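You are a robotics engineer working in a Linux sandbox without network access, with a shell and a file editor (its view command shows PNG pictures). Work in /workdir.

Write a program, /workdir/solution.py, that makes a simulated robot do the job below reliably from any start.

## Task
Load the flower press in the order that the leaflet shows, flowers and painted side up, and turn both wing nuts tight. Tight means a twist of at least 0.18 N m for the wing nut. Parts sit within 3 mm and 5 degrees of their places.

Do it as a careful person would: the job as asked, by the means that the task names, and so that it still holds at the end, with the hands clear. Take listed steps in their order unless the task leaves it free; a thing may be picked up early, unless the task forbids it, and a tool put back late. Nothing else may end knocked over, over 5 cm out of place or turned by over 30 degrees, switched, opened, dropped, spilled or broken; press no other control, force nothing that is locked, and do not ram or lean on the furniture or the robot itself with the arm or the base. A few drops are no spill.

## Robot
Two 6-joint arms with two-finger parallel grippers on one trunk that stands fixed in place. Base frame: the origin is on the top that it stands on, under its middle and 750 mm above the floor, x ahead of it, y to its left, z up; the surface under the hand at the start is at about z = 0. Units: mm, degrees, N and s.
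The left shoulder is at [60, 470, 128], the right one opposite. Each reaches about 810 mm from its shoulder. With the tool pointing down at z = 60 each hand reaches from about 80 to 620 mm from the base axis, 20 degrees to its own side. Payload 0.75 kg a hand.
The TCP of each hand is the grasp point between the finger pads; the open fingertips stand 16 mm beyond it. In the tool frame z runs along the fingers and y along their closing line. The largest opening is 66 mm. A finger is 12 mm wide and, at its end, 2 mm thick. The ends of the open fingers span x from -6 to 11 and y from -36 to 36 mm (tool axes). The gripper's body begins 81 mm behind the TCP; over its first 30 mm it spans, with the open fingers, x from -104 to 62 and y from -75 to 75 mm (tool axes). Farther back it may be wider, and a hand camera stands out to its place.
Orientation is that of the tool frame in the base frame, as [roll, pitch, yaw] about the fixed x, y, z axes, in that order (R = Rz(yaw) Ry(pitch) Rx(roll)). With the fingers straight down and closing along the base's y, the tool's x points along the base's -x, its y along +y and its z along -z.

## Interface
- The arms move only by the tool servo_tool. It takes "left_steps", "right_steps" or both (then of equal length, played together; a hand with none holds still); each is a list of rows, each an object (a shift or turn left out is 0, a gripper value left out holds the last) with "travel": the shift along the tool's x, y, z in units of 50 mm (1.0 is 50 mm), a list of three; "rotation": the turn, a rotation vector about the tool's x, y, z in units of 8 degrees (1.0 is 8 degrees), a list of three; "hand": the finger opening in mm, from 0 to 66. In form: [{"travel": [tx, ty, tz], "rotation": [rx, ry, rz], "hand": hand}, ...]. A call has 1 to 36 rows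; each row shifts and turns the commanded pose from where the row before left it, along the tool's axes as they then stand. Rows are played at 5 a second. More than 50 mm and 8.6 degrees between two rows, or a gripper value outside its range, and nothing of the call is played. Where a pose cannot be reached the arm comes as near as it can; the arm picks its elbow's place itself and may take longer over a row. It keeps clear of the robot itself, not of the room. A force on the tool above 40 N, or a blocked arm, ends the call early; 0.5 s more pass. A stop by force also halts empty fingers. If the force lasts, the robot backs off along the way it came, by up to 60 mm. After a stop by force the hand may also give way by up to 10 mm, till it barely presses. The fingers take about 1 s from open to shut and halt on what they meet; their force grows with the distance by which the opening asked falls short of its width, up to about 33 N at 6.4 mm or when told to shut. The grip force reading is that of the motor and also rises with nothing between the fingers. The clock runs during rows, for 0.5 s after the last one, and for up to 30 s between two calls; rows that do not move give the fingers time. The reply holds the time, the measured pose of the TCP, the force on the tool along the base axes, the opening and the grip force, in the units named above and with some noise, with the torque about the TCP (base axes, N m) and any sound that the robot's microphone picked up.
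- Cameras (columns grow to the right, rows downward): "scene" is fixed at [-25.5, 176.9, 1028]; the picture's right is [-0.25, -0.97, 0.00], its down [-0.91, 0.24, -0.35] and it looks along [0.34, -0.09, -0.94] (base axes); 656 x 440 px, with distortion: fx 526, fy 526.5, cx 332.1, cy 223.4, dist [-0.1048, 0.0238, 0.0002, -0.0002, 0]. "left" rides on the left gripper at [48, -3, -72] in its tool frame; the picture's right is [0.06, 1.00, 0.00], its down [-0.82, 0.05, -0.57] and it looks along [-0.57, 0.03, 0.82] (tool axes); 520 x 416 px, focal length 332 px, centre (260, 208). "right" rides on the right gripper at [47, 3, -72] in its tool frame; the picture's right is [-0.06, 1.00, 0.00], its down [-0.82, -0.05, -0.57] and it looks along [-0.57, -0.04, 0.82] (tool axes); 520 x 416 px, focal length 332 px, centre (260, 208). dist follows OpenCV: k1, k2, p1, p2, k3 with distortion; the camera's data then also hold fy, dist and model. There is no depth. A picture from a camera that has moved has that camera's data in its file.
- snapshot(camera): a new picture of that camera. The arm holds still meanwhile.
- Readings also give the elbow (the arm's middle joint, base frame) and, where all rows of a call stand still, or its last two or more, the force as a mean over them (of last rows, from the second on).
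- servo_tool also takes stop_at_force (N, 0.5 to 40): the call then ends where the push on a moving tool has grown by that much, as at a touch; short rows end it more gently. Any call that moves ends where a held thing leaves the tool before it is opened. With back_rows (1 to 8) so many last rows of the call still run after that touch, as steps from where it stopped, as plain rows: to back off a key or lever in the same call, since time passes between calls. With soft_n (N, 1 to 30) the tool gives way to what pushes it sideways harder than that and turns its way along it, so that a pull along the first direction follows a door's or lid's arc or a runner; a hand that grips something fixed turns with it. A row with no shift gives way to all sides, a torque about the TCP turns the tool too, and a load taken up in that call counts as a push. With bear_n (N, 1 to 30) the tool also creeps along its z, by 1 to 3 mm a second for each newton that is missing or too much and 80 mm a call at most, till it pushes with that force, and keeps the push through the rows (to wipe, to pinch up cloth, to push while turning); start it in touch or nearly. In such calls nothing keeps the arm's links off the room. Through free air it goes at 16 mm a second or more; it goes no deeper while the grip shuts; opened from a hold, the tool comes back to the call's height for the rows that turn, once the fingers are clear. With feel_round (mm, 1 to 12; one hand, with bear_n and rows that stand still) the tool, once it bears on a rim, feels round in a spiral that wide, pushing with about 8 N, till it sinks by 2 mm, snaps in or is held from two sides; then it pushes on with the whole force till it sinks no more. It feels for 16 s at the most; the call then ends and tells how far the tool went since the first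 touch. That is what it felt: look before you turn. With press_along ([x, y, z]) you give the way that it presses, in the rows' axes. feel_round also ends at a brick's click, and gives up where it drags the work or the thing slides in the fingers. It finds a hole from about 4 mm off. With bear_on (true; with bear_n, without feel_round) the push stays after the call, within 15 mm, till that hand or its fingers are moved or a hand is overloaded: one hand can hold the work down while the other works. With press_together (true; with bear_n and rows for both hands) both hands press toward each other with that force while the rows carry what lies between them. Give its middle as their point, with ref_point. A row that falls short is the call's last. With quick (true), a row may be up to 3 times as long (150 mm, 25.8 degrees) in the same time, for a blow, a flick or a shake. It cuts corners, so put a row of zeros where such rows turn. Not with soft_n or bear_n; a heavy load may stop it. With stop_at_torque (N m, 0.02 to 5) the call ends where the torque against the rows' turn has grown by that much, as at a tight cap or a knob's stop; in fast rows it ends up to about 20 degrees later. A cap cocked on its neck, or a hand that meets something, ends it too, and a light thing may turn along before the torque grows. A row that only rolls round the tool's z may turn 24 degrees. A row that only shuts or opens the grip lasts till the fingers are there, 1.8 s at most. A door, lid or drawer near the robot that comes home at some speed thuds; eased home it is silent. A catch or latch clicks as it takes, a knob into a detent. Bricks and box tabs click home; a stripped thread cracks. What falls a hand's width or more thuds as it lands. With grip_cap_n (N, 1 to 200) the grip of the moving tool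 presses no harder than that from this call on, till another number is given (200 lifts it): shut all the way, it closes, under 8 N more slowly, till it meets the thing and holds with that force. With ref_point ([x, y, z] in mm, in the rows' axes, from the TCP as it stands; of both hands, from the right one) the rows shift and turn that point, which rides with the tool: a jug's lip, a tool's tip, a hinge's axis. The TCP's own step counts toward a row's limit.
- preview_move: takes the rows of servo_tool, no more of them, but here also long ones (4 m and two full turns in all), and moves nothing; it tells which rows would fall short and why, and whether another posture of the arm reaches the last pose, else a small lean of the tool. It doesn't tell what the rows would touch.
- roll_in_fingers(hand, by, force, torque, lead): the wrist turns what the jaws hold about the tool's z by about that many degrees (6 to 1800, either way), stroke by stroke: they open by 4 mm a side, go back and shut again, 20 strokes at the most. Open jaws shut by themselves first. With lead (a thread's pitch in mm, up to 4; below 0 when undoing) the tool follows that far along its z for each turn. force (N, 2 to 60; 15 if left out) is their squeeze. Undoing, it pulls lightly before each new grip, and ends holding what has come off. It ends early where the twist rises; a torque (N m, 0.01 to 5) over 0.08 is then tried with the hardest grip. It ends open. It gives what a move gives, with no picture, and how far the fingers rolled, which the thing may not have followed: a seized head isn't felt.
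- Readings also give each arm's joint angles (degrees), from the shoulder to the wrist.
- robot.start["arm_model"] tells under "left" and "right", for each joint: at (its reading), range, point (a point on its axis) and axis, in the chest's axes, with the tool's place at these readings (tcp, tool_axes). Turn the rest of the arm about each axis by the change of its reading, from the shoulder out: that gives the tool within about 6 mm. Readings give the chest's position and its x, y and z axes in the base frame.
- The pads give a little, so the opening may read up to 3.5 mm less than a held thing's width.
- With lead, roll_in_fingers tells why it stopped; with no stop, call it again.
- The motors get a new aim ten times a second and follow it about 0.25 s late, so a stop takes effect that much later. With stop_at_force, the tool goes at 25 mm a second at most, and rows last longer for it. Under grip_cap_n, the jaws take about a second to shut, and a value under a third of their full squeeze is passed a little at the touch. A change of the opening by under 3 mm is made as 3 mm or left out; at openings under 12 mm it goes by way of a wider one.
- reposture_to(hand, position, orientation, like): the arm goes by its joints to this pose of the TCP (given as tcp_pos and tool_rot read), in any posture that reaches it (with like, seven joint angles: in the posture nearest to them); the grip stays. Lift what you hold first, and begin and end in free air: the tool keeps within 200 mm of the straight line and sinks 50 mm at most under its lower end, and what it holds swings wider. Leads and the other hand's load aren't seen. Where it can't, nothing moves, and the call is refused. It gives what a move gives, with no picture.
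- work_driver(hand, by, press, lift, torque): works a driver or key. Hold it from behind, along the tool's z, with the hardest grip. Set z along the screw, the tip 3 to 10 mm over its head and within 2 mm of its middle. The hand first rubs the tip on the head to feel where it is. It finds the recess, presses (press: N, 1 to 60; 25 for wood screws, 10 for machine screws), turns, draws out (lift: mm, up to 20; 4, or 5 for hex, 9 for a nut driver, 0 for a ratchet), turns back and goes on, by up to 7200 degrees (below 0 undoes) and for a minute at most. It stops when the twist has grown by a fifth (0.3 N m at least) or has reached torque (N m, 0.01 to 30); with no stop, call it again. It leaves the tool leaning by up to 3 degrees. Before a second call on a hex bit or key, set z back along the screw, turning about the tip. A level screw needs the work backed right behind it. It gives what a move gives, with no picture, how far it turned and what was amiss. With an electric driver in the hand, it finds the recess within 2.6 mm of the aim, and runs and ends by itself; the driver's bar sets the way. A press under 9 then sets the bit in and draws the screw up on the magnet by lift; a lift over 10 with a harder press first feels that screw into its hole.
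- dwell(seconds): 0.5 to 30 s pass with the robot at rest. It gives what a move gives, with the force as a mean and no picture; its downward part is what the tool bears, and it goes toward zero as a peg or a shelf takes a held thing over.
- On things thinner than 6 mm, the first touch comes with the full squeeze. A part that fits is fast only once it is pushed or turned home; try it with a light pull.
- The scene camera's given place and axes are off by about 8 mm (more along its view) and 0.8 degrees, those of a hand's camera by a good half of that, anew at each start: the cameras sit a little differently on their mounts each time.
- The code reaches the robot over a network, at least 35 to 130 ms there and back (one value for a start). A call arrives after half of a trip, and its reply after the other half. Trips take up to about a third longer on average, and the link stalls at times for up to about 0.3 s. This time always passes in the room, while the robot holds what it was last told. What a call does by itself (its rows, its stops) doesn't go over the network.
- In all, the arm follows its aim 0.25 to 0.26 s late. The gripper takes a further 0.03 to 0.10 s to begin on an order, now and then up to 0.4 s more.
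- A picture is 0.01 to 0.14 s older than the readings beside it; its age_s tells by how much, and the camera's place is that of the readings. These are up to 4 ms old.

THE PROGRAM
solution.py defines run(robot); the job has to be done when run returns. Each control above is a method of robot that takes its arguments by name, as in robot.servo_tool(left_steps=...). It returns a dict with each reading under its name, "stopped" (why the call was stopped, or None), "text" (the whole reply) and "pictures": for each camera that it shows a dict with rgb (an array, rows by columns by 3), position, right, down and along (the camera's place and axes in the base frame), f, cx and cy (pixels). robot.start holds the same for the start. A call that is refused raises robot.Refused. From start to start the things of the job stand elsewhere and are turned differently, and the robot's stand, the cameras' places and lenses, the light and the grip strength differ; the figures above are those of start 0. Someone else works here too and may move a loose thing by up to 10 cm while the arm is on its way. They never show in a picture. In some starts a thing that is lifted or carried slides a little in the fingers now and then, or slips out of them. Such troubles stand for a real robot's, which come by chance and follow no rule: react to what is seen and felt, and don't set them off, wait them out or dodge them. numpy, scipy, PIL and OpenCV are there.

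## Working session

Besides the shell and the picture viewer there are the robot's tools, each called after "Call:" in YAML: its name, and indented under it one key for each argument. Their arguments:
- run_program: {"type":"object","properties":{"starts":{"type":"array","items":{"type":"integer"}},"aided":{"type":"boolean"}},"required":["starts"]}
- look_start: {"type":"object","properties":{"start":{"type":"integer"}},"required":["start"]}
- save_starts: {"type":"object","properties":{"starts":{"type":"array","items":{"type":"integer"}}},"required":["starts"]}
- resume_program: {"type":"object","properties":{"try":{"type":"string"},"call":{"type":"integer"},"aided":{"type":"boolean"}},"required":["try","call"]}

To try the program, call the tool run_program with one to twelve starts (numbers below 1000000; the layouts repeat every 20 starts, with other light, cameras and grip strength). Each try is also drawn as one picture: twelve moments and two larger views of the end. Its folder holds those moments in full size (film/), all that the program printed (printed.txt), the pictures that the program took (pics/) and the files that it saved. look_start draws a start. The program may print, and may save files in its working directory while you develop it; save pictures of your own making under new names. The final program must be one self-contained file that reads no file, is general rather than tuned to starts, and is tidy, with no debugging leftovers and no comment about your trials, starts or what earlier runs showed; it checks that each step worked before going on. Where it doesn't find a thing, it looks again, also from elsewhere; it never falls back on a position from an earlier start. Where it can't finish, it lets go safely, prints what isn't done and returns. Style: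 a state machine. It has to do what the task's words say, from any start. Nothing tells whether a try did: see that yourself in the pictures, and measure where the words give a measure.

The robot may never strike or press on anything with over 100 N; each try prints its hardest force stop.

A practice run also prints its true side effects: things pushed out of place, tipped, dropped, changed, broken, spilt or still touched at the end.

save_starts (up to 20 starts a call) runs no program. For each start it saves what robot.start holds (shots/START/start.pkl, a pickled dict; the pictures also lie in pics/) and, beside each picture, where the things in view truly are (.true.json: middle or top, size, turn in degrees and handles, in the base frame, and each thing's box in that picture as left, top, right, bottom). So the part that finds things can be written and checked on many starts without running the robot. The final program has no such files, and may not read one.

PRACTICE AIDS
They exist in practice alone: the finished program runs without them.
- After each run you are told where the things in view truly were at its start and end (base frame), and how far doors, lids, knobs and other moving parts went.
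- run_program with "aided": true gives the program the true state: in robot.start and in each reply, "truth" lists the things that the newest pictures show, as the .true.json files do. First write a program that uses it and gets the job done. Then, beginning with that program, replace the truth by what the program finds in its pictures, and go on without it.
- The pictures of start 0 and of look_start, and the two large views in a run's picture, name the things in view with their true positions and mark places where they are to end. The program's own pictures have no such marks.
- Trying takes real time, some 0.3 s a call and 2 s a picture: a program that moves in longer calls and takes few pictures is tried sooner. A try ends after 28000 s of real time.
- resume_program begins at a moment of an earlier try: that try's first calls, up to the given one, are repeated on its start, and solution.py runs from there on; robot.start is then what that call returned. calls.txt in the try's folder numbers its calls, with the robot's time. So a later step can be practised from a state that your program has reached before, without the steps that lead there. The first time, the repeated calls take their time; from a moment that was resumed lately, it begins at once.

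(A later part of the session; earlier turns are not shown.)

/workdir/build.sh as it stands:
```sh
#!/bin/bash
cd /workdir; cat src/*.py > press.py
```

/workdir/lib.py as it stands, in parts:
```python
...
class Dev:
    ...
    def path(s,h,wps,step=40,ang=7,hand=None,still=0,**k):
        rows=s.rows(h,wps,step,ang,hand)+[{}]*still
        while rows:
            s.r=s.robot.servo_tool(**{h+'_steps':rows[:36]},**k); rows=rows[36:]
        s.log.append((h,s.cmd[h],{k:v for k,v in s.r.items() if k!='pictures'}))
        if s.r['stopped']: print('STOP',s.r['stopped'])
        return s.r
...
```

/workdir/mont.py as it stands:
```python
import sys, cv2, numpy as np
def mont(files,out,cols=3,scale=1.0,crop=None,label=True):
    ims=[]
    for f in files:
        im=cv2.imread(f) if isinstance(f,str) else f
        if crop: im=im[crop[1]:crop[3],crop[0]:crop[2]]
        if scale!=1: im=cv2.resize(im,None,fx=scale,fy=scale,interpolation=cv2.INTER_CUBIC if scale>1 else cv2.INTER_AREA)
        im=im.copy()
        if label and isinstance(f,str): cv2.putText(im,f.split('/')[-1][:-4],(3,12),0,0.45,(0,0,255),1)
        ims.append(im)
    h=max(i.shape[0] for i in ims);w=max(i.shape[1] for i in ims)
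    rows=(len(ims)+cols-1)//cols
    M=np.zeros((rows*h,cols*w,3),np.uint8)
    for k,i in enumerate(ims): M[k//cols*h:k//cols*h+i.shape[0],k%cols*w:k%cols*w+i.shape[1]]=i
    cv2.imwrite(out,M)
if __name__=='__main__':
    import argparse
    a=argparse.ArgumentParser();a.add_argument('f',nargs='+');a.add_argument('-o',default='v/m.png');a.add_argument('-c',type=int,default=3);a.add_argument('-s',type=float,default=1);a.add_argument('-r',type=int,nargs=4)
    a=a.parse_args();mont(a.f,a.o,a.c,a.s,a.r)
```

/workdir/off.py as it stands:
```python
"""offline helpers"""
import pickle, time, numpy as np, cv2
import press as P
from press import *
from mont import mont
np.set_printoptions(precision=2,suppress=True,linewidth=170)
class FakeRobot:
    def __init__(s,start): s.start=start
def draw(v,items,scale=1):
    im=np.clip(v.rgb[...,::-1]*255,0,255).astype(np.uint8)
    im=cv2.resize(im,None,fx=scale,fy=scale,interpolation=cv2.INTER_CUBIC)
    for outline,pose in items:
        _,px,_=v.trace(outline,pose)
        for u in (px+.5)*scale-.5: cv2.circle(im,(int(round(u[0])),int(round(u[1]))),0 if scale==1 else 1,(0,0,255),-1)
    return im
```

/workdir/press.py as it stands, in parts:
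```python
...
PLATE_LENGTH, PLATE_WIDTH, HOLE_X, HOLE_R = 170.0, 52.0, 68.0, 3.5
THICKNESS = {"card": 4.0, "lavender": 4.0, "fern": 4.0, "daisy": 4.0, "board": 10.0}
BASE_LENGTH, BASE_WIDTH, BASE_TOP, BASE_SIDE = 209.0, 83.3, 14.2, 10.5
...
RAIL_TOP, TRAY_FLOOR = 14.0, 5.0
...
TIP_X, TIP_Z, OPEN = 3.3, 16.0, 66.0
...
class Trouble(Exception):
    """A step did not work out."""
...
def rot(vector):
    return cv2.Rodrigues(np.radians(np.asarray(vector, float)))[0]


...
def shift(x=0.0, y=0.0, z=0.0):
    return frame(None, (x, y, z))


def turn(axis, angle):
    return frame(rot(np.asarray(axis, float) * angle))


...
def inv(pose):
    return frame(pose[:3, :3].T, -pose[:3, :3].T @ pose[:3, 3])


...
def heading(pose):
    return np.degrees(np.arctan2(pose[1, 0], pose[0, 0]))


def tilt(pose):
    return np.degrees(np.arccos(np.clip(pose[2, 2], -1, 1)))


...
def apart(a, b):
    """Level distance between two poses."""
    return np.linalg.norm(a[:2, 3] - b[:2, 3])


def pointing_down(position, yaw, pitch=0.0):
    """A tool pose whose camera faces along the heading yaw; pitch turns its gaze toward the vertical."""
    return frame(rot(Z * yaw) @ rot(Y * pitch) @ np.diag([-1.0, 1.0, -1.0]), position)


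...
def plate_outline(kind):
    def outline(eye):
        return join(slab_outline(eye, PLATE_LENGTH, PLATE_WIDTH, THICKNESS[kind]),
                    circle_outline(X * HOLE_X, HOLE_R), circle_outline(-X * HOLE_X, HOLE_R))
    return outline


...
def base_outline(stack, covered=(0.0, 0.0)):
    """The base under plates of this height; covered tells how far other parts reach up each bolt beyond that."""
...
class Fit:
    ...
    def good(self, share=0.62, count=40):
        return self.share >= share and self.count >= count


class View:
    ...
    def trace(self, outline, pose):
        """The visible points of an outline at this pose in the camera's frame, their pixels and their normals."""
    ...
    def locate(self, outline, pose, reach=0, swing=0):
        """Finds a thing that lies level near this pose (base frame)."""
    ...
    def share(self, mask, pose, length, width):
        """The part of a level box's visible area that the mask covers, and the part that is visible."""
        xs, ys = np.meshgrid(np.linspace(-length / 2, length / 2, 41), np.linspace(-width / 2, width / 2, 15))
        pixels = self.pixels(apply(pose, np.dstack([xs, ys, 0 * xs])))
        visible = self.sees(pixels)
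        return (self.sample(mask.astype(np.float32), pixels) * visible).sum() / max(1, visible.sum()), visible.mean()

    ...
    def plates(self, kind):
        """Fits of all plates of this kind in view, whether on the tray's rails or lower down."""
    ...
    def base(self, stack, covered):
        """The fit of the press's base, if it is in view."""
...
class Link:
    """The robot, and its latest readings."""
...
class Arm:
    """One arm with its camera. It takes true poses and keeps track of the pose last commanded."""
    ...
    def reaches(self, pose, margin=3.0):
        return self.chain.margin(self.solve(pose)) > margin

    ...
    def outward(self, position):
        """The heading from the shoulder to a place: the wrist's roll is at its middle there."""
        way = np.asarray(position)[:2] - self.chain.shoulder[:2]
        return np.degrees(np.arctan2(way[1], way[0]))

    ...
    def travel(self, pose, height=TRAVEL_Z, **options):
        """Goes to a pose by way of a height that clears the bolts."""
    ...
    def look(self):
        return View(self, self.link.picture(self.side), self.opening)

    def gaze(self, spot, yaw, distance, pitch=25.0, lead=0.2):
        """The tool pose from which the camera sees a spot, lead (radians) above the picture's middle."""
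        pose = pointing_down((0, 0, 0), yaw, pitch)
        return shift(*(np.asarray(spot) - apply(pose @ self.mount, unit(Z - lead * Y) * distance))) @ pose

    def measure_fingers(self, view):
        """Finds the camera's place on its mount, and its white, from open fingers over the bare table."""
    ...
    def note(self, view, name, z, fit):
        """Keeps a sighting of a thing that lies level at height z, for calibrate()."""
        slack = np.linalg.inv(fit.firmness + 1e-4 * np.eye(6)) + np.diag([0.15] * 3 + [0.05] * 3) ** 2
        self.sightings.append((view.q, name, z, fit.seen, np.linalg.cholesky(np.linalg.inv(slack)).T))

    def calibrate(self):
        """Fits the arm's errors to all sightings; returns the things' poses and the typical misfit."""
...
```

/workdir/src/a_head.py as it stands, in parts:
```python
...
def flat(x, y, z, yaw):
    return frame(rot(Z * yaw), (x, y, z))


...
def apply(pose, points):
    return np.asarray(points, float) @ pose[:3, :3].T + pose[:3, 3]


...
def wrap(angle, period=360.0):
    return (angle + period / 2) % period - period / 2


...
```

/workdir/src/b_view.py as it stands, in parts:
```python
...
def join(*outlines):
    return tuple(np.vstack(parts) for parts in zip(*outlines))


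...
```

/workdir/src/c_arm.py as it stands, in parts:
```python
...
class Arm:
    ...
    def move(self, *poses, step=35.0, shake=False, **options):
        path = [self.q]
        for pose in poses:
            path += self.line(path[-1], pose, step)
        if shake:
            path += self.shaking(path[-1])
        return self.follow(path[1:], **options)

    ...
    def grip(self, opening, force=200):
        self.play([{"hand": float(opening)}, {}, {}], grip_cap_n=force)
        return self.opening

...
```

```bash
cd /workdir && cat > src/d_hand.py <<'EOF'

# ---------------------------------------------------------------- what a hand knows

class Hand(Arm):
    """An arm and the poses of the things as its own camera has found them."""

    def __init__(self, link, side, kinds):
        super().__init__(link, side)
        self.kinds, self.things = kinds, {}

    def park(self):
        spot = (200, self.sign * 300, 220)
        self.travel(pointing_down(spot, self.outward(spot)))

    def find_fingers(self):
        for x, y in ((150, 170), (110, 200), (130, 140), (180, 120)):
            self.travel(pointing_down((x, self.sign * y, 130), 0, 20), hand=OPEN, rest=2)
            if self.measure_fingers(self.look()):
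                return
        raise Trouble(f"the {self.side} camera does not see its fingers")

    def view_from(self, spot, yaw, distance, pitch=20.0, lean=0.0):
        """Looks at a spot; None if the pose for that is out of reach."""
        pose = self.gaze(spot, yaw, distance, pitch)
        pose = shift(*spot) @ turn(rot(Z * yaw) @ X, lean) @ shift(*-np.asarray(spot, float)) @ pose
        if not self.reaches(pose):
            return None
        self.travel(pose, rest=2)
        return self.look()

    def take_stock(self, view, search):
        """Notes the plates on the tray and the bare base in a view, and calibrates the arm on them."""
        found = []
        if search:
            found = [(kind, fit) for kind in self.kinds for fit in view.plates(kind) if fit.pose[0, 3] < 520]
            found += [("base", fit) for fit in [view.base(0, (0, 0))] if fit]
        else:
            for (kind, _), pose in self.things.items():
                outline = base_outline(0) if kind == "base" else plate_outline(kind)
                if view.share(view.free, pose, PLATE_LENGTH, PLATE_WIDTH)[1] > 0.6:
                    found.append((kind, view.locate(outline, pose, 8, 4)))
        for kind, fit in found:
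            if fit.good(0.7, 50):
                name = next((name for name, pose in self.things.items() if name[0] == kind
                             and apart(pose, fit.pose) < 35), (kind, len(self.sightings)))
                self.note(view, name, BASE_TOP if kind == "base" else RAIL_TOP + THICKNESS[kind], fit)
        if self.sightings:
            self.things, self.misfit = self.calibrate()
            self.doubt = max(1.0, 15 / len({id(sighting[0]) for sighting in self.sightings}) ** 1.5)

    def survey(self):
        self.find_fingers()
        tray, middle = np.array([340.0, self.sign * 275, 15]), np.array([315.0, 0, 15])
        views = [(tray, 0, 340, 25, 0), (tray, -60, 290, 20, 8), (middle, 0, 340, 25, 0), (tray, 60, 290, 20, -8),
                 (tray, 120, 250, 5, 8), (tray, 0, 250, 0, 0), (tray, -120, 250, 5, -8),
                 (middle, -110, 250, 20, 0), (middle, -35, 250, 0, 8), (middle, 35, 250, 20, -8), (middle, 110, 250, 5, 0)]
        for count, (spot, swing, distance, pitch, lean) in enumerate(views):
            bases = [pose for (kind, _), pose in self.things.items() if kind == "base"]
            if spot is middle and bases:
                spot = bases[0][:3, 3]
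            view = self.view_from(spot, self.outward(spot) + swing, distance, pitch, lean)
            if view:
                self.take_stock(view, search=count < 4)
        self.park()
EOF
cat > dev.py <<'EOF'
"""dev harness: logging, checkpoints, truth"""
import sys, os, pickle, time, copy
sys.path.insert(0,'/workdir')
import numpy as np, cv2
import press as P
from press import *
np.set_printoptions(precision=2,suppress=True,linewidth=170)
OUT=None
def pr(*a):
    global OUT
    if OUT is None: OUT=open('out.txt','w')
    print(*a,file=OUT,flush=True)
class Wrap:
    """counts calls, keeps newest truth"""
    def __init__(s,robot,n=0):
        s._r=robot; s.start=robot.start; s.Refused=robot.Refused; s.n=n; s.truth=robot.start.get('truth'); s.t=0
    def __getattr__(s,name):
        f=getattr(s._r,name)
        def g(**k):
            s.n+=1
            r=f(**k)
            if r.get('truth'): s.truth=r['truth']
            if 'time_s' in r: s.t=r['time_s']
            return r
        return g
def true(w,word):
    return [(t['centre'],t['yaw'],t['tilt']) for t in (w.truth or []) if word in t['name']]
class Pk(pickle.Pickler):
    def persistent_id(s,o): return 'robot' if isinstance(o,Wrap) else None
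def save(w,obj,name):
    with open(f'ck_{name}.pkl','wb') as f:
        p=Pk(f);p.dump((w.n,obj))
    pr('checkpoint',name,'call',w.n,'t',w.t)
def load(w,path):
    class U(pickle.Unpickler):
        def persistent_load(s,i): return w
    n,obj=U(open(path,'rb')).load()
    if w is not None: w.n=n
    return obj
def draw(v,items,scale=1):
    im=np.clip(v.rgb[...,::-1]*255,0,255).astype(np.uint8)
    im=cv2.resize(im,None,fx=scale,fy=scale,interpolation=cv2.INTER_CUBIC)
    for outline,pose in items:
        _,px,_=v.trace(outline,pose)
        for u in (px+.5)*scale-.5: cv2.circle(im,(int(round(u[0])),int(round(u[1]))),0 if scale==1 else 1,(0,0,255),-1)
    return im
def xyh(p): return np.r_[p[:3,3],heading(p),tilt(p)]
EOF
cat > solution.py <<'EOF'
import sys; sys.path.insert(0,'/workdir')
from dev import *
def run(robot):
    w=Wrap(robot); L=Link(w)
    H={'left':Hand(L,'left',['card']),'right':Hand(L,'right',['lavender','fern','daisy','board'])}
    H['right'].park()
    for h in H.values():
        t=time.process_time()
        h.survey()
        pr(h.side,'misfit',h.misfit,'n',len(h.sightings),'cpu',time.process_time()-t,'t',w.t); pr(h.errors)
        for n,p in h.things.items(): pr(n,xyh(p),sum(s[1]==n for s in h.sightings))
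    save(w,(L,H),'survey')
EOF
./build.sh
```

```text
(no output)
```

Call:
run_program:
  starts: [0,3]
  aided: true

```text
start 0: the program ran to its end; ended at 83 s after 37 calls; force stops 0; side effects: none; picture: runs/007_start0/film.png
truly, at the start (base frame, mm): flower press base middle [343.0, -36.0, 41.0], turned 4.0 degrees; corrugated card middle [241.0, 291.0, 16.0], turned -84.0 degrees; lavender blotter middle [395.0, -220.0, 16.0], turned -91.0 degrees; corrugated card middle [315.0, 297.0, 16.0], turned -85.0 degrees; fern blotter middle [245.0, -220.0, 16.0], turned -90.0 degrees; corrugated card middle [391.0, 304.0, 16.0], turned -86.0 degrees; daisy blotter middle [319.0, -220.0, 16.0], turned -89.0 degrees; corrugated card middle [464.0, 310.0, 16.0], turned -87.0 degrees; painted top board middle [469.0, -220.0, 19.0], turned -90.0 degrees; bobbin spacer middle [344.0, 447.0, 12.0], turned -91.0 degrees; washer middle [247.0, -350.0, 15.0], turned -90.0 degrees; bobbin spacer middle [390.0, 429.0, 12.0], turned 105.0 degrees; washer middle [302.0, -350.0, 15.0], turned -90.0 degrees; wing nut middle [356.0, -377.0, 12.0], turned -28.0 degrees; wing nut middle [549.0, -217.0, 6.0], turned 83.0 degrees; blotter tray middle [357.0, -255.0, 9.0], turned -90.0 degrees
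truly, at the end (base frame, mm): flower press base middle [343.0, -36.0, 41.0], turned 4.0 degrees; corrugated card middle [241.0, 291.0, 16.0], turned -84.0 degrees; lavender blotter middle [395.0, -220.0, 16.0], turned -91.0 degrees; corrugated card middle [315.0, 297.0, 16.0], turned -85.0 degrees; fern blotter middle [245.0, -220.0, 16.0], turned -90.0 degrees; corrugated card middle [391.0, 304.0, 16.0], turned -86.0 degrees; daisy blotter middle [319.0, -220.0, 16.0], turned -89.0 degrees; corrugated card middle [464.0, 310.0, 16.0], turned -87.0 degrees; painted top board middle [469.0, -220.0, 19.0], turned -90.0 degrees; bobbin spacer middle [344.0, 447.0, 12.0], turned -91.0 degrees; washer middle [247.0, -350.0, 15.0], turned -90.0 degrees; bobbin spacer middle [390.0, 429.0, 12.0], turned 105.0 degrees; washer middle [302.0, -350.0, 15.0], turned -90.0 degrees; wing nut middle [356.0, -377.0, 12.0], turned -28.0 degrees; wing nut middle [549.0, -217.0, 6.0], turned 83.0 degrees; blotter tray middle [357.0, -255.0, 9.0], turned -90.0 degrees

start 3: the program ran to its end; ended at 92 s after 41 calls; force stops 0; side effects: none; picture: runs/007_start3/film.png
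truly, at the start (base frame, mm): flower press base middle [294.0, -68.0, 41.0], turned 74.0 degrees; corrugated card middle [245.0, 220.0, 16.0], turned -89.0 degrees; lavender blotter middle [395.0, -320.0, 16.0], turned -91.0 degrees; corrugated card middle [319.0, 220.0, 16.0], turned -90.0 degrees; fern blotter middle [245.0, -320.0, 16.0], turned -90.0 degrees; corrugated card middle [395.0, 220.0, 16.0], turned -91.0 degrees; daisy blotter middle [319.0, -320.0, 16.0], turned -89.0 degrees; corrugated card middle [469.0, 220.0, 16.0], turned -92.0 degrees; painted top board middle [469.0, -320.0, 19.0], turned -90.0 degrees; bobbin spacer middle [465.0, 400.0, 7.0], turned -47.0 degrees; washer middle [247.0, -450.0, 15.0], turned -90.0 degrees; bobbin spacer middle [386.0, 370.0, 12.0], turned -90.0 degrees; washer middle [302.0, -450.0, 15.0], turned -90.0 degrees; wing nut middle [340.0, -445.0, 12.0], turned 135.0 degrees; wing nut middle [533.0, -335.0, 6.0], turned 9.0 degrees; blotter tray middle [357.0, -355.0, 9.0], turned -90.0 degrees
truly, at the end (base frame, mm): flower press base middle [294.0, -68.0, 41.0], turned 74.0 degrees; corrugated card middle [245.0, 220.0, 16.0], turned -89.0 degrees; lavender blotter middle [395.0, -320.0, 16.0], turned -91.0 degrees; corrugated card middle [319.0, 220.0, 16.0], turned -90.0 degrees; fern blotter middle [245.0, -320.0, 16.0], turned -90.0 degrees; corrugated card middle [395.0, 220.0, 16.0], turned -91.0 degrees; daisy blotter middle [319.0, -320.0, 16.0], turned -89.0 degrees; corrugated card middle [469.0, 220.0, 16.0], turned -92.0 degrees; painted top board middle [469.0, -320.0, 19.0], turned -90.0 degrees; bobbin spacer middle [465.0, 400.0, 7.0], turned -47.0 degrees; bobbin spacer middle [386.0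, 370.0, 12.0], turned -90.0 degrees; washer middle [302.0, -450.0, 15.0], turned -90.0 degrees; wing nut middle [340.0, -445.0, 12.0], turned 135.0 degrees; wing nut middle [533.0, -335.0, 6.0], turned 9.0 degrees; blotter tray middle [357.0, -355.0, 9.0], turned -90.0 degrees; card tray middle [357.0, 255.0, 7.0], turned -90.0 degrees
```

```bash
cd /workdir; cat runs/007_start0/out.txt runs/007_start3/out.txt
```

```text
left misfit 2.235404494643835 n 17 cpu 4.970444766 t 37.9
[ 0.    0.45 -0.25 -3.78 -0.34  0.47 -0.41  0.03 -0.79 -1.52 16.33  0.29  0.08  0.07]
('card', 0) [321.   305.85  18.    95.78   0.  ] 5
('card', 1) [246.9  298.97  18.    96.81   0.  ] 4
('card', 2) [396.86 312.86  18.    94.78   0.  ] 5
('card', 3) [471.25 319.77  18.    93.59   0.  ] 3
right misfit 2.8369770329439423 n 17 cpu 9.033058899 t 83.2
[-0.    0.47 -0.26 -2.29  2.65 -4.06 -0.12  0.52 -5.22  0.64 -2.8  -0.41 -0.16 -0.  ]
('lavender', 0) [ 390.13 -226.64   18.    -91.97    0.  ] 6
('fern', 1) [ 240.7  -224.3    18.     89.06    0.  ] 4
('daisy', 2) [ 314.37 -225.48   18.     90.04    0.  ] 5
('board', 3) [ 462.98 -227.67   24.     89.2     0.  ] 2
checkpoint survey call 37 t 83.2
left misfit 2.054812358259888 n 21 cpu 5.291328684 t 45.2
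[ 0.    0.24 -0.15 -1.16  0.03 -0.66 -0.45 -0.12 -0.07 -3.72  3.44 -0.56  0.05  0.  ]
('card', 0) [320.85 221.43  18.    90.77   0.  ] 6
('card', 1) [397.18 221.82  18.    89.77   0.  ] 6
('card', 2) [246.72 221.2   18.    91.76   0.  ] 5
('card', 3) [472.17 222.4   18.    88.79   0.  ] 4
right misfit 2.821343107287156 n 20 cpu 9.357101724 t 92.4
[-0.    0.12 -0.01  1.24  1.74  1.16  0.17  0.53 -2.13 -2.84 -9.84  0.22 -0.19 -0.25]
('lavender', 0) [ 388.48 -317.     18.    -90.66    0.  ] 5
('fern', 1) [ 238.6  -318.13   18.     90.36    0.  ] 3
('daisy', 2) [ 312.52 -317.52   18.     91.39    0.  ] 5
('board', 3) [ 465.7  -316.71   24.     90.62    0.  ] 2
('base', 8) [286.31 -65.65  14.2   74.16   0.  ] 5
checkpoint survey call 41 t 92.4
```

```bash
cd /workdir && ls runs/007_start0/pics | head -50 | tr '\n' ' '; python3 mont.py $(ls runs/007_start0/pics/*left.png) -o v/m.png -c 4 -s 0.6
```

```text
000_left.json 000_left.png 000_right.json 000_right.png 000_scene.json 000_scene.png 003_left.json 003_left.png 006_left.json 006_left.png 009_left.json 009_left.png 011_left.json 011_left.png 014_left.json 014_left.png 016_left.json 016_left.png 019_left.json 019_left.png 021_left.json 021_left.png 025_right.json 025_right.png 028_right.json 028_right.png 031_right.json 031_right.png 034_right.json 034_right.png 036_right.json 036_right.png 039_right.json 039_right.png 041_right.json 041_right.png 044_right.json 044_right.png 047_right.json 047_right.png 
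```

View /workdir/v/m.png

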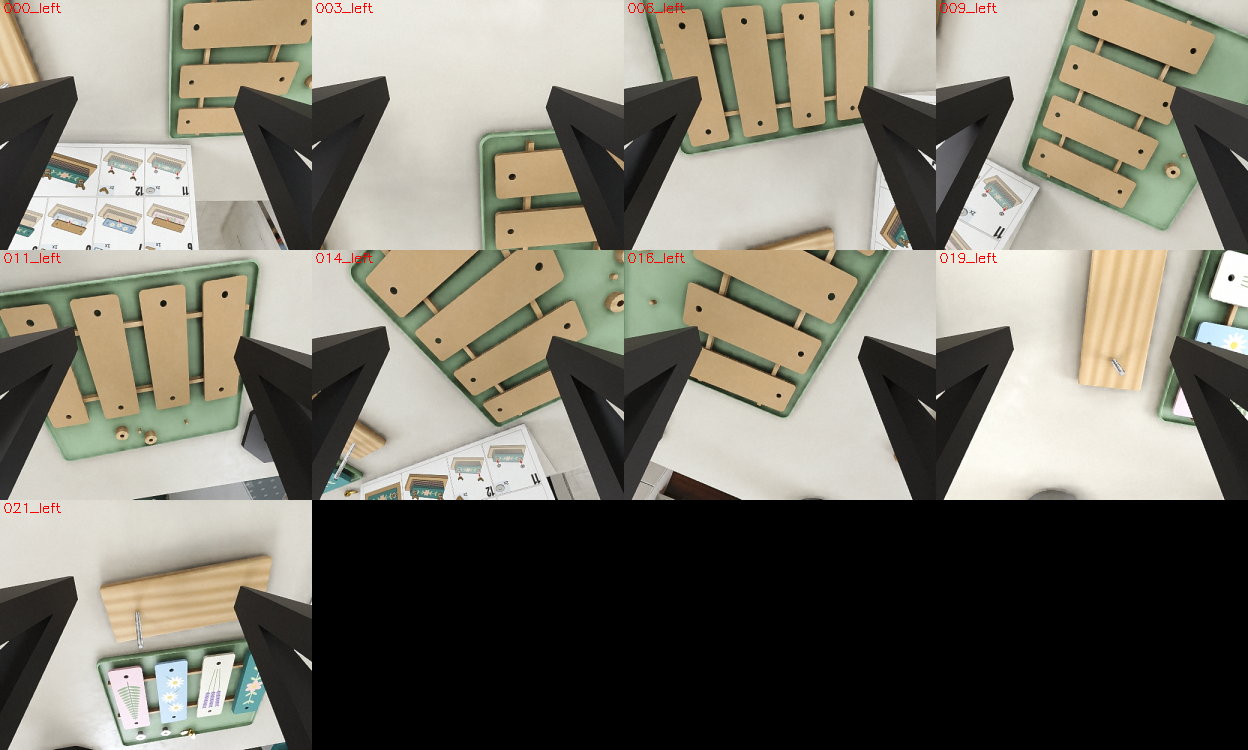

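```bash
cd /workdir
python3 -c "
from off import *
s=pickle.load(open('shots/0/start.pkl','rb'))
L=Link(FakeRobot(s));A=Arm(L,'left')
for z in (30,60,100,125,160,200):
    best=0
    for r in range(400,640,2):
        p=np.r_[A.chain.shoulder[:2]+r*np.array([.5,-.866]),z]
        if A.reaches(pointing_down(p,-60),0): best=r
    print(z,best)
"
```

```text
30 596
60 590
100 580
125 572
160 558
200 540
```

```bash
cd /workdir && cat > src/d_hand.py <<'EOF'

# ---------------------------------------------------------------- what a hand knows

class Hand(Arm):
    """An arm and the poses of the things as its own camera has found them."""

    def __init__(self, link, side, kinds):
        super().__init__(link, side)
        self.kinds, self.things = kinds, {}

    def park(self):
        spot = (200, self.sign * 300, 220)
        self.travel(pointing_down(spot, self.outward(spot)))

    def find_fingers(self):
        for x, y in ((150, 170), (110, 200), (130, 140), (180, 120)):
            self.travel(pointing_down((x, self.sign * y, 130), 0, 20), hand=OPEN, rest=2)
            if self.measure_fingers(self.look()):
                return
        raise Trouble(f"the {self.side} camera does not see its fingers")

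    def view_from(self, spot, yaw, distance, pitch=20.0, lean=0.0):
        """Looks at a spot, more aslant than asked if the reach requires it; None if even that fails."""
        spot = np.asarray(spot, float)
        for less in range(0, 41, 5):
            pose = self.gaze(spot, yaw, distance, pitch - less)
            pose = shift(*spot) @ turn(rot(Z * yaw) @ X, lean) @ shift(*-spot) @ pose
            if self.reaches(pose, 8):
                self.travel(pose, rest=2)
                return self.look()
        return None

    def take_stock(self, view, search):
        """Notes the plates on the tray in a view, and calibrates the arm on them."""
        if search:
            found = [(kind, fit) for kind in self.kinds for fit in view.plates(kind) if fit.pose[0, 3] < 520]
        else:
            found = [(kind, view.locate(plate_outline(kind), pose, 8, 4)) for (kind, _), pose in self.things.items()
                     if view.share(view.free, pose, PLATE_LENGTH, PLATE_WIDTH)[1] > 0.6]
        for kind, fit in found:
            if fit.good(0.7, 50):
                name = next((name for name, pose in self.things.items() if name[0] == kind
                             and apart(pose, fit.pose) < 35), (kind, len(self.sightings)))
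                self.note(view, name, RAIL_TOP + THICKNESS[kind], fit)
        if self.sightings:
            self.things, self.misfit = self.calibrate()
            self.doubt = max(1.0, 15 / len({id(sighting[0]) for sighting in self.sightings}) ** 1.5)

    def survey(self):
        self.find_fingers()
        tray = np.array([340.0, self.sign * 275, 15])
        views = [(0, 340, 25, 0), (-60, 290, 20, 8), (60, 290, 20, -8), (120, 250, 5, 8), (0, 250, 0, 0), (-120, 250, 5, -8)]
        for count, (swing, distance, pitch, lean) in enumerate(views):
            view = self.view_from(tray, self.outward(tray) + swing, distance, pitch, lean)
            if view:
                self.take_stock(view, search=count < 3)

    def search_base(self, stack=0.0, covered=(0, 0)):
        for x, y, swing in ((315, 0, 0), (315, -70, 30), (315, 70, -30), (250, 0, -50), (400, 0, 0)):
            view = self.view_from((x, y, 15), self.outward((x, y)) + swing, 330)
            fit = view and view.base(stack, covered)
            if fit:
                return fit.pose
        return None
EOF
cat > solution.py <<'EOF'
import sys; sys.path.insert(0,'/workdir')
from dev import *
def level(p,z): return flat(p[0,3],p[1,3],z,heading(p))
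def run(robot):
    w=Wrap(robot); L=Link(w)
    H={'left':Hand(L,'left',['card']),'right':Hand(L,'right',['lavender','fern','daisy','board'])}
    H['right'].park()
    B={}
    for h in H.values():
        h.survey()
        pr(h.side,'misfit',h.misfit,'n',len(h.sightings),'t',w.t); pr(h.errors)
        B[h.side]=h.search_base(); pr('base',B[h.side] is not None and xyh(B[h.side]),true(w,'base'))
        h.park()
    save(w,(L,H,B),'survey')
    h=min(H.values(),key=lambda h:np.linalg.norm(B[h.side][:2,3]-h.chain.shoulder[:2]))
    b=level(B[h.side],BASE_TOP)
    b=flat(*b[:3,3],wrap(heading(b),180))
    goal=flat(275,0,BASE_TOP,0)
    for it in range(3):
        ends=[e for e in (1,-1) if h.reaches(pointing_down(apply(b,[e*HOLE_X,0,110]),h.outward(b[:,3])))]
        e=max(ends,key=lambda e:np.linalg.norm(apply(b,[e*HOLE_X,0,0])-apply(goal,[e*HOLE_X,0,0])))
        yaw=h.outward(b[:,3])
        g=pointing_down(apply(b,[e*HOLE_X,0,26]),yaw)@shift(-TIP_X)
        h.travel(shift(z=20)@g,hand=30); h.move(g,step=10); pr('at',xyh(h.pose),xyh(g))
        pr('grip',h.grip(0))
        rel=inv(b)@g
        path=[flat(*(b[:3,3]+(goal[:3,3]-b[:3,3])*t),heading(b)*(1-t))@rel for t in np.linspace(0.1,1,10)]
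        pr(h.move(*path,step=10),L.reply[h.side+'_wrist_force'],L.reply[h.side+'_wrist_torque'])
        h.look(); pr('held',true(w,'base'))
        h.grip(30)
        h.travel(shift(z=90)@h.pose,hand=66)
        v=h.view_from(goal[:3,3],h.outward(goal[:,3]),300); f=v.base(0,(0,0)); pr('now',xyh(f.pose),true(w,'base'))
        b=flat(*f.pose[:2,3],BASE_TOP,wrap(heading(f.pose),180))
        if apart(b,goal)<10 and abs(heading(b))<8: break
    h.park()
    save(w,(L,H,B),'moved')
EOF
./build.sh
```

```text
(no output)
```

Call:
run_program:
  starts: [3,13]
  aided: true

```text
start 3: the program ran to its end; ended at 126 s after 63 calls; force stops 0; side effects: none; picture: runs/008_start3/film.png
truly, at the start (base frame, mm): flower press base middle [294.0, -68.0, 41.0], turned 74.0 degrees; corrugated card middle [245.0, 220.0, 16.0], turned -89.0 degrees; lavender blotter middle [395.0, -320.0, 16.0], turned -91.0 degrees; corrugated card middle [319.0, 220.0, 16.0], turned -90.0 degrees; fern blotter middle [245.0, -320.0, 16.0], turned -90.0 degrees; corrugated card middle [395.0, 220.0, 16.0], turned -91.0 degrees; daisy blotter middle [319.0, -320.0, 16.0], turned -89.0 degrees; corrugated card middle [469.0, 220.0, 16.0], turned -92.0 degrees; painted top board middle [469.0, -320.0, 19.0], turned -90.0 degrees; bobbin spacer middle [465.0, 400.0, 7.0], turned -47.0 degrees; washer middle [247.0, -450.0, 15.0], turned -90.0 degrees; bobbin spacer middle [386.0, 370.0, 12.0], turned -90.0 degrees; washer middle [302.0, -450.0, 15.0], turned -90.0 degrees; wing nut middle [340.0, -445.0, 12.0], turned 135.0 degrees; wing nut middle [533.0, -335.0, 6.0], turned 9.0 degrees; blotter tray middle [357.0, -355.0, 9.0], turned -90.0 degrees
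truly, at the end (base frame, mm): flower press base middle [272.0, 31.0, 41.0], turned 33.0 degrees; corrugated card middle [246.0, 222.0, 16.0], turned -88.0 degrees; lavender blotter middle [395.0, -320.0, 16.0], turned -91.0 degrees; corrugated card middle [320.0, 222.0, 16.0], turned -89.0 degrees; fern blotter middle [245.0, -320.0, 16.0], turned -90.0 degrees; corrugated card middle [396.0, 223.0, 16.0], turned -90.0 degrees; daisy blotter middle [319.0, -320.0, 16.0], turned -89.0 degrees; corrugated card middle [470.0, 223.0, 16.0], turned -91.0 degrees; painted top board middle [469.0, -320.0, 19.0], turned -90.0 degrees; bobbin spacer middle [465.0, 404.0, 7.0], turned -47.0 degrees; washer middle [247.0, -450.0, 15.0], turned -90.0 degrees; bobbin spacer middle [387.0, 372.0, 12.0], turned -89.0 degrees; washer middle [302.0, -450.0, 15.0], turned -90.0 degrees; wing nut middle [340.0, -445.0, 12.0], turned 135.0 degrees; wing nut middle [533.0, -335.0, 6.0], turned 9.0 degrees; blotter tray middle [357.0, -355.0, 9.0], turned -90.0 degrees

start 13: the program ran to its end; ended at 112 s after 54 calls; force stops 0; side effects: none; picture: runs/008_start13/film.png
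truly, at the start (base frame, mm): flower press base middle [339.0, 128.0, 41.0], turned 20.0 degrees; corrugated card middle [245.0, 320.0, 16.0], turned -89.0 degrees; lavender blotter middle [395.0, -220.0, 16.0], turned -91.0 degrees; corrugated card middle [319.0, 320.0, 16.0], turned -89.0 degrees; fern blotter middle [245.0, -220.0, 16.0], turned -90.0 degrees; corrugated card middle [395.0, 320.0, 16.0], turned -91.0 degrees; daisy blotter middle [319.0, -220.0, 16.0], turned -89.0 degrees; corrugated card middle [469.0, 320.0, 16.0], turned -91.0 degrees; painted top board middle [469.0, -220.0, 19.0], turned -90.0 degrees; bobbin spacer middle [297.0, 450.0, 12.0], turned -90.0 degrees; washer middle [247.0, -350.0, 15.0], turned -90.0 degrees; bobbin spacer middle [374.0, 500.0, 7.0], turned -114.0 degrees; washer middle [302.0, -350.0, 15.0], turned -90.0 degrees; wing nut middle [396.0, -340.0, 12.0], turned -171.0 degrees; wing nut middle [607.0, -357.0, 6.0], turned -57.0 degrees; blotter tray middle [357.0, -255.0, 9.0], turned -90.0 degrees
truly, at the end (base frame, mm): flower press base middle [283.0, 7.0, 41.0], turned -2.0 degrees; corrugated card middle [245.0, 320.0, 16.0], turned -89.0 degrees; lavender blotter middle [395.0, -220.0, 16.0], turned -91.0 degrees; corrugated card middle [319.0, 320.0, 16.0], turned -89.0 degrees; fern blotter middle [245.0, -220.0, 16.0], turned -90.0 degrees; corrugated card middle [395.0, 320.0, 16.0], turned -91.0 degrees; daisy blotter middle [319.0, -220.0, 16.0], turned -89.0 degrees; corrugated card middle [469.0, 320.0, 16.0], turned -91.0 degrees; painted top board middle [469.0, -220.0, 19.0], turned -90.0 degrees; bobbin spacer middle [297.0, 450.0, 12.0], turned -90.0 degrees; washer middle [247.0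, -350.0, 15.0], turned -90.0 degrees; washer middle [302.0, -350.0, 15.0], turned -90.0 degrees; wing nut middle [396.0, -340.0, 12.0], turned -171.0 degrees; wing nut middle [607.0, -357.0, 6.0], turned -57.0 degrees; card tray middle [357.0, 355.0, 7.0], turned -90.0 degrees; blotter tray middle [357.0, -255.0, 9.0], turned -90.0 degrees
```

```bash
cd /workdir; cat runs/008_start3/out.txt runs/008_start13/out.txt
```

```text
left misfit 1.9092883247247754 n 22 t 30.9
[-0.   -0.01  0.22 -1.13 -0.05 -0.48  0.   -0.09 -0.5  -3.77  3.09 -0.66  0.1   0.02]
base [296.84 -65.76  12.79  74.16   0.39] [([294.0, -68.0, 41.0], 74.0, 0)]
right misfit 2.449288538675616 n 19 t 71.5
[ -0.     0.2   -0.07   1.31   1.71   1.64   0.58  -0.    -2.31  -2.67 -10.17   0.21  -0.08  -0.19]
base [285.05 -66.32  13.65  73.56   0.3 ] [([294.0, -68.0, 41.0], 74.0, 0)]
checkpoint survey call 35 t 80.1
at [ 269.42 -127.49   46.21 -119.27  178.95] [ 267.41 -128.65   40.2  -119.12  180.  ]
grip 4.9
None [-3.2, -9.7, -0.6] [0.05, -0.13, 0.02]
held [([272.0, 32.0, 41.0], 33.0, 0)]
now [262.85  33.72  12.88  32.45   0.43] [([271.0, 32.0, 41.0], 32.0, 0)]
at [ 208.14    1.02   47.99 -112.16  178.96] [ 206.7     0.3    40.2  -111.92  180.  ]
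grip 4.9
None [-3.1, -10.4, 4.9] [0.05, -0.02, 0.11]
held [([272.0, 32.0, 41.0], 33.0, 0)]
now [262.81  33.36  12.63  32.43   0.08] [([272.0, 32.0, 41.0], 33.0, 0)]
at [ 208.63    1.51   46.78 -111.96  179.05] [ 206.65   -0.05   40.2  -111.93  180.  ]
grip 4.9
None [-3.1, -12.1, 5.1] [0.13, -0.06, 0.1]
held [([272.0, 31.0, 41.0], 33.0, 0)]
now [263.47  33.41  12.94  32.7    0.49] [([272.0, 31.0, 41.0], 33.0, 0)]
checkpoint moved call 63 t 125.9
left misfit 1.9609070803735065 n 19 t 30.9
[ 0.    0.14 -0.09  1.78  0.03 -1.39 -0.19 -0.16  4.99  3.51 -2.12 -0.07  0.04  0.3 ]
base [334.87 123.24  13.79  19.6    0.15] [([339.0, 128.0, 41.0], 20.0, 0)]
right misfit 1.7373535775751883 n 21 t 70.6
[-0.    0.01  0.13 -1.1   0.43 -1.79 -0.09 -0.26 -0.42  0.06 10.01 -0.26 -0.04  0.21]
base [340.28 123.04  12.55  19.43   0.26] [([339.0, 128.0, 41.0], 20.0, 0)]
checkpoint survey call 35 t 79.3
at [402.36 141.64  46.72 128.32 179.09] [400.98 143.46  40.2  128.39 180.  ]
grip 5.0
None [-8.2, 13.5, -2.2] [-0.23, -0.04, -0.05]
held [([282.0, 20.0, 41.0], -7.0, 0)]
now [277.79  15.35  13.4  172.33   0.16] [([282.0, 20.0, 41.0], -7.0, 0)]
at [213.54  20.18  45.41 115.71 179.41] [211.82  21.44  40.2  115.58 180.  ]
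grip 4.8
None [-3.6, 13.5, 3.2] [-0.16, 0.0, 0.01]
held [([283.0, 7.0, 41.0], -2.0, 0)]
now [279.27   2.49  13.19  -2.74   0.31] [([283.0, 7.0, 41.0], -2.0, 0)]
checkpoint moved call 54 t 112.2
```

```bash
cd /workdir
cat > t2.py <<'EOF'
from off import *
import json,glob
WORK=flat(270,0,BASE_TOP,0)
def trailing(base,end,targets,steps=12):
    arm=end*HOLE_X
    bolt=apply(base,X*arm)[:2]
    step=(targets-bolt)/steps; yaw=np.full(len(targets),np.radians(heading(base))); path=[]
    for k in range(1,steps+1):
        yaw=yaw+(np.cos(yaw)*step[:,1]-np.sin(yaw)*step[:,0])*arm/(105**2+arm**2)
        path.append(np.c_[bolt+k*step-arm*np.c_[np.cos(yaw),np.sin(yaw)],np.degrees(yaw)])
    return np.array(path)
def extent(p): 
    a=np.radians(p[...,2]); return BASE_LENGTH/2*abs(np.sin(a))+BASE_WIDTH/2*abs(np.cos(a))
def plan(base,lo,hi):
    best=(np.inf,)
    g=np.arange(-120,121,4.)
    for end in (1,-1):
        bolt=apply(base,X*end*HOLE_X)[:2]
        T=bolt+np.array([(x,y) for x in g for y in g])
        for s in (1,-1):
            sh=np.array([60,470*s])
            if np.linalg.norm(bolt-sh)>570: continue
            path=trailing(base,end,T)
            e=extent(path); over=np.maximum(0,np.maximum(path[...,1]+e-hi,lo-path[...,1]+e))
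            over=(over-over[0].min()).clip(0).max(0)
            f=path[-1]
            cost=(f[:,0]-270)**2+f[:,1]**2+(1.7*wrap(f[:,2],180))**2+(20*over)**2+1e6*(np.linalg.norm(T-sh,axis=1)>565)+np.linalg.norm(bolt-sh)*.01+1e6*(path[...,0].min(0)<230)
            i=cost.argmin()
            if cost[i]<best[0]: best=(cost[i],end,s,path[:,i],over[i])
    return best
for k in range(20):
    T={}
    for f in glob.glob(f'shots/{k}/pics/*.true.json'):
        d=json.load(open(f)); d=d if isinstance(d,list) else d.get('things',d)
        for t in d: T[(t['name'],tuple(t['centre']))]=t
    T=list(T.values())
    b=[t for t in T if 'base' in t['name']][0]
    hi=min(t['centre'][1] for t in T if t['name']=='corrugated card')-105; lo=max(t['centre'][1] for t in T if t['name'].endswith('blotter') or 'board' in t['name'])+105
    base=flat(*b['centre'][:2],BASE_TOP,b['yaw']);log=[]
    for it in range(8):
        if apart(base,WORK)<12 and abs(wrap(heading(base),180))<8: break
        c,end,s,path,over=plan(base,lo,hi); base=flat(*path[-1,:2],BASE_TOP,path[-1,2]); log.append(f"{s:+d}:{np.round(path[-1]).astype(int)}")
    print(k,lo,hi,b['centre'][:2],b['yaw'],' '.join(log))
EOF
python3 t2.py
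```

```text
0 -115.0 186.0 [343.0, -36.0] 4.0 -1:[271  -5  -7]
1 -188.0 108.0 [374.0, -65.0] -160.0 -1:[ 270   -3 -186]
2 -115.0 215.0 [304.0, 21.0] -134.0 -1:[ 249   22 -147] +1:[ 277  -17 -163] -1:[ 268    8 -172]
3 -215.0 115.0 [294.0, -68.0] 74.0 -1:[231  15  41] +1:[279 -18  22] -1:[267  10  11] +1:[270  -4   6]
4 -152.0 181.0 [277.0, 19.0] -30.0 +1:[263 -15 -17] -1:[273   7  -9] +1:[269  -4  -5]
5 -115.0 203.0 [285.0, 87.0] -153.0 +1:[ 270    2 -180]
6 -106.0 226.0 [274.0, 21.0] -9.0 +1:[271  -2  -1]
7 -185.0 112.0 [282.0, -72.0] -148.0 -1:[ 268    6 -175]
8 -165.0 117.0 [270.0, -50.0] -148.0 -1:[ 267   12 -168] +1:[ 270   -5 -174]
9 -190.0 105.0 [295.0, -61.0] 151.0 -1:[275   8 171] +1:[268  -3 176]
10 -215.0 101.0 [295.0, -10.0] -177.0 -1:[ 271   -2 -180]
11 -115.0 190.0 [269.0, 21.0] 122.0 +1:[236 -14 139] -1:[281  19 157] +1:[265 -11 169] -1:[272   6 175]
12 -215.0 141.0 [350.0, 10.0] 46.0 -1:[257  18  25] +1:[276 -13  12] -1:[269   7   5]
13 -115.0 215.0 [339.0, 128.0] 20.0 +1:[267  39  -7] +1:[272   5   5]
14 -213.0 121.0 [322.0, -85.0] 44.0 -1:[268  -1  10] -1:[269   8   7]
15 -216.0 115.0 [391.0, -31.0] -24.0 -1:[274 -11 -16] -1:[272  10 -10] +1:[269  -4  -5]
16 -115.0 173.0 [386.0, 17.0] -155.0 -1:[ 270    9 -166] +1:[ 273   -8 -172] -1:[ 269    3 -176]
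17 -226.0 99.0 [270.0, -114.0] -30.0 -1:[269 -27  -1] -1:[269  -7   6]
18 -215.0 102.0 [263.0, -46.0] -41.0 -1:[282  16 -19] +1:[269  -9  -9] -1:[272   5  -4]
19 -206.0 116.0 [351.0, -71.0] 116.0 -1:[249 -18 135] -1:[284  20 153] +1:[266 -13 166] -1:[272   7 173]
```

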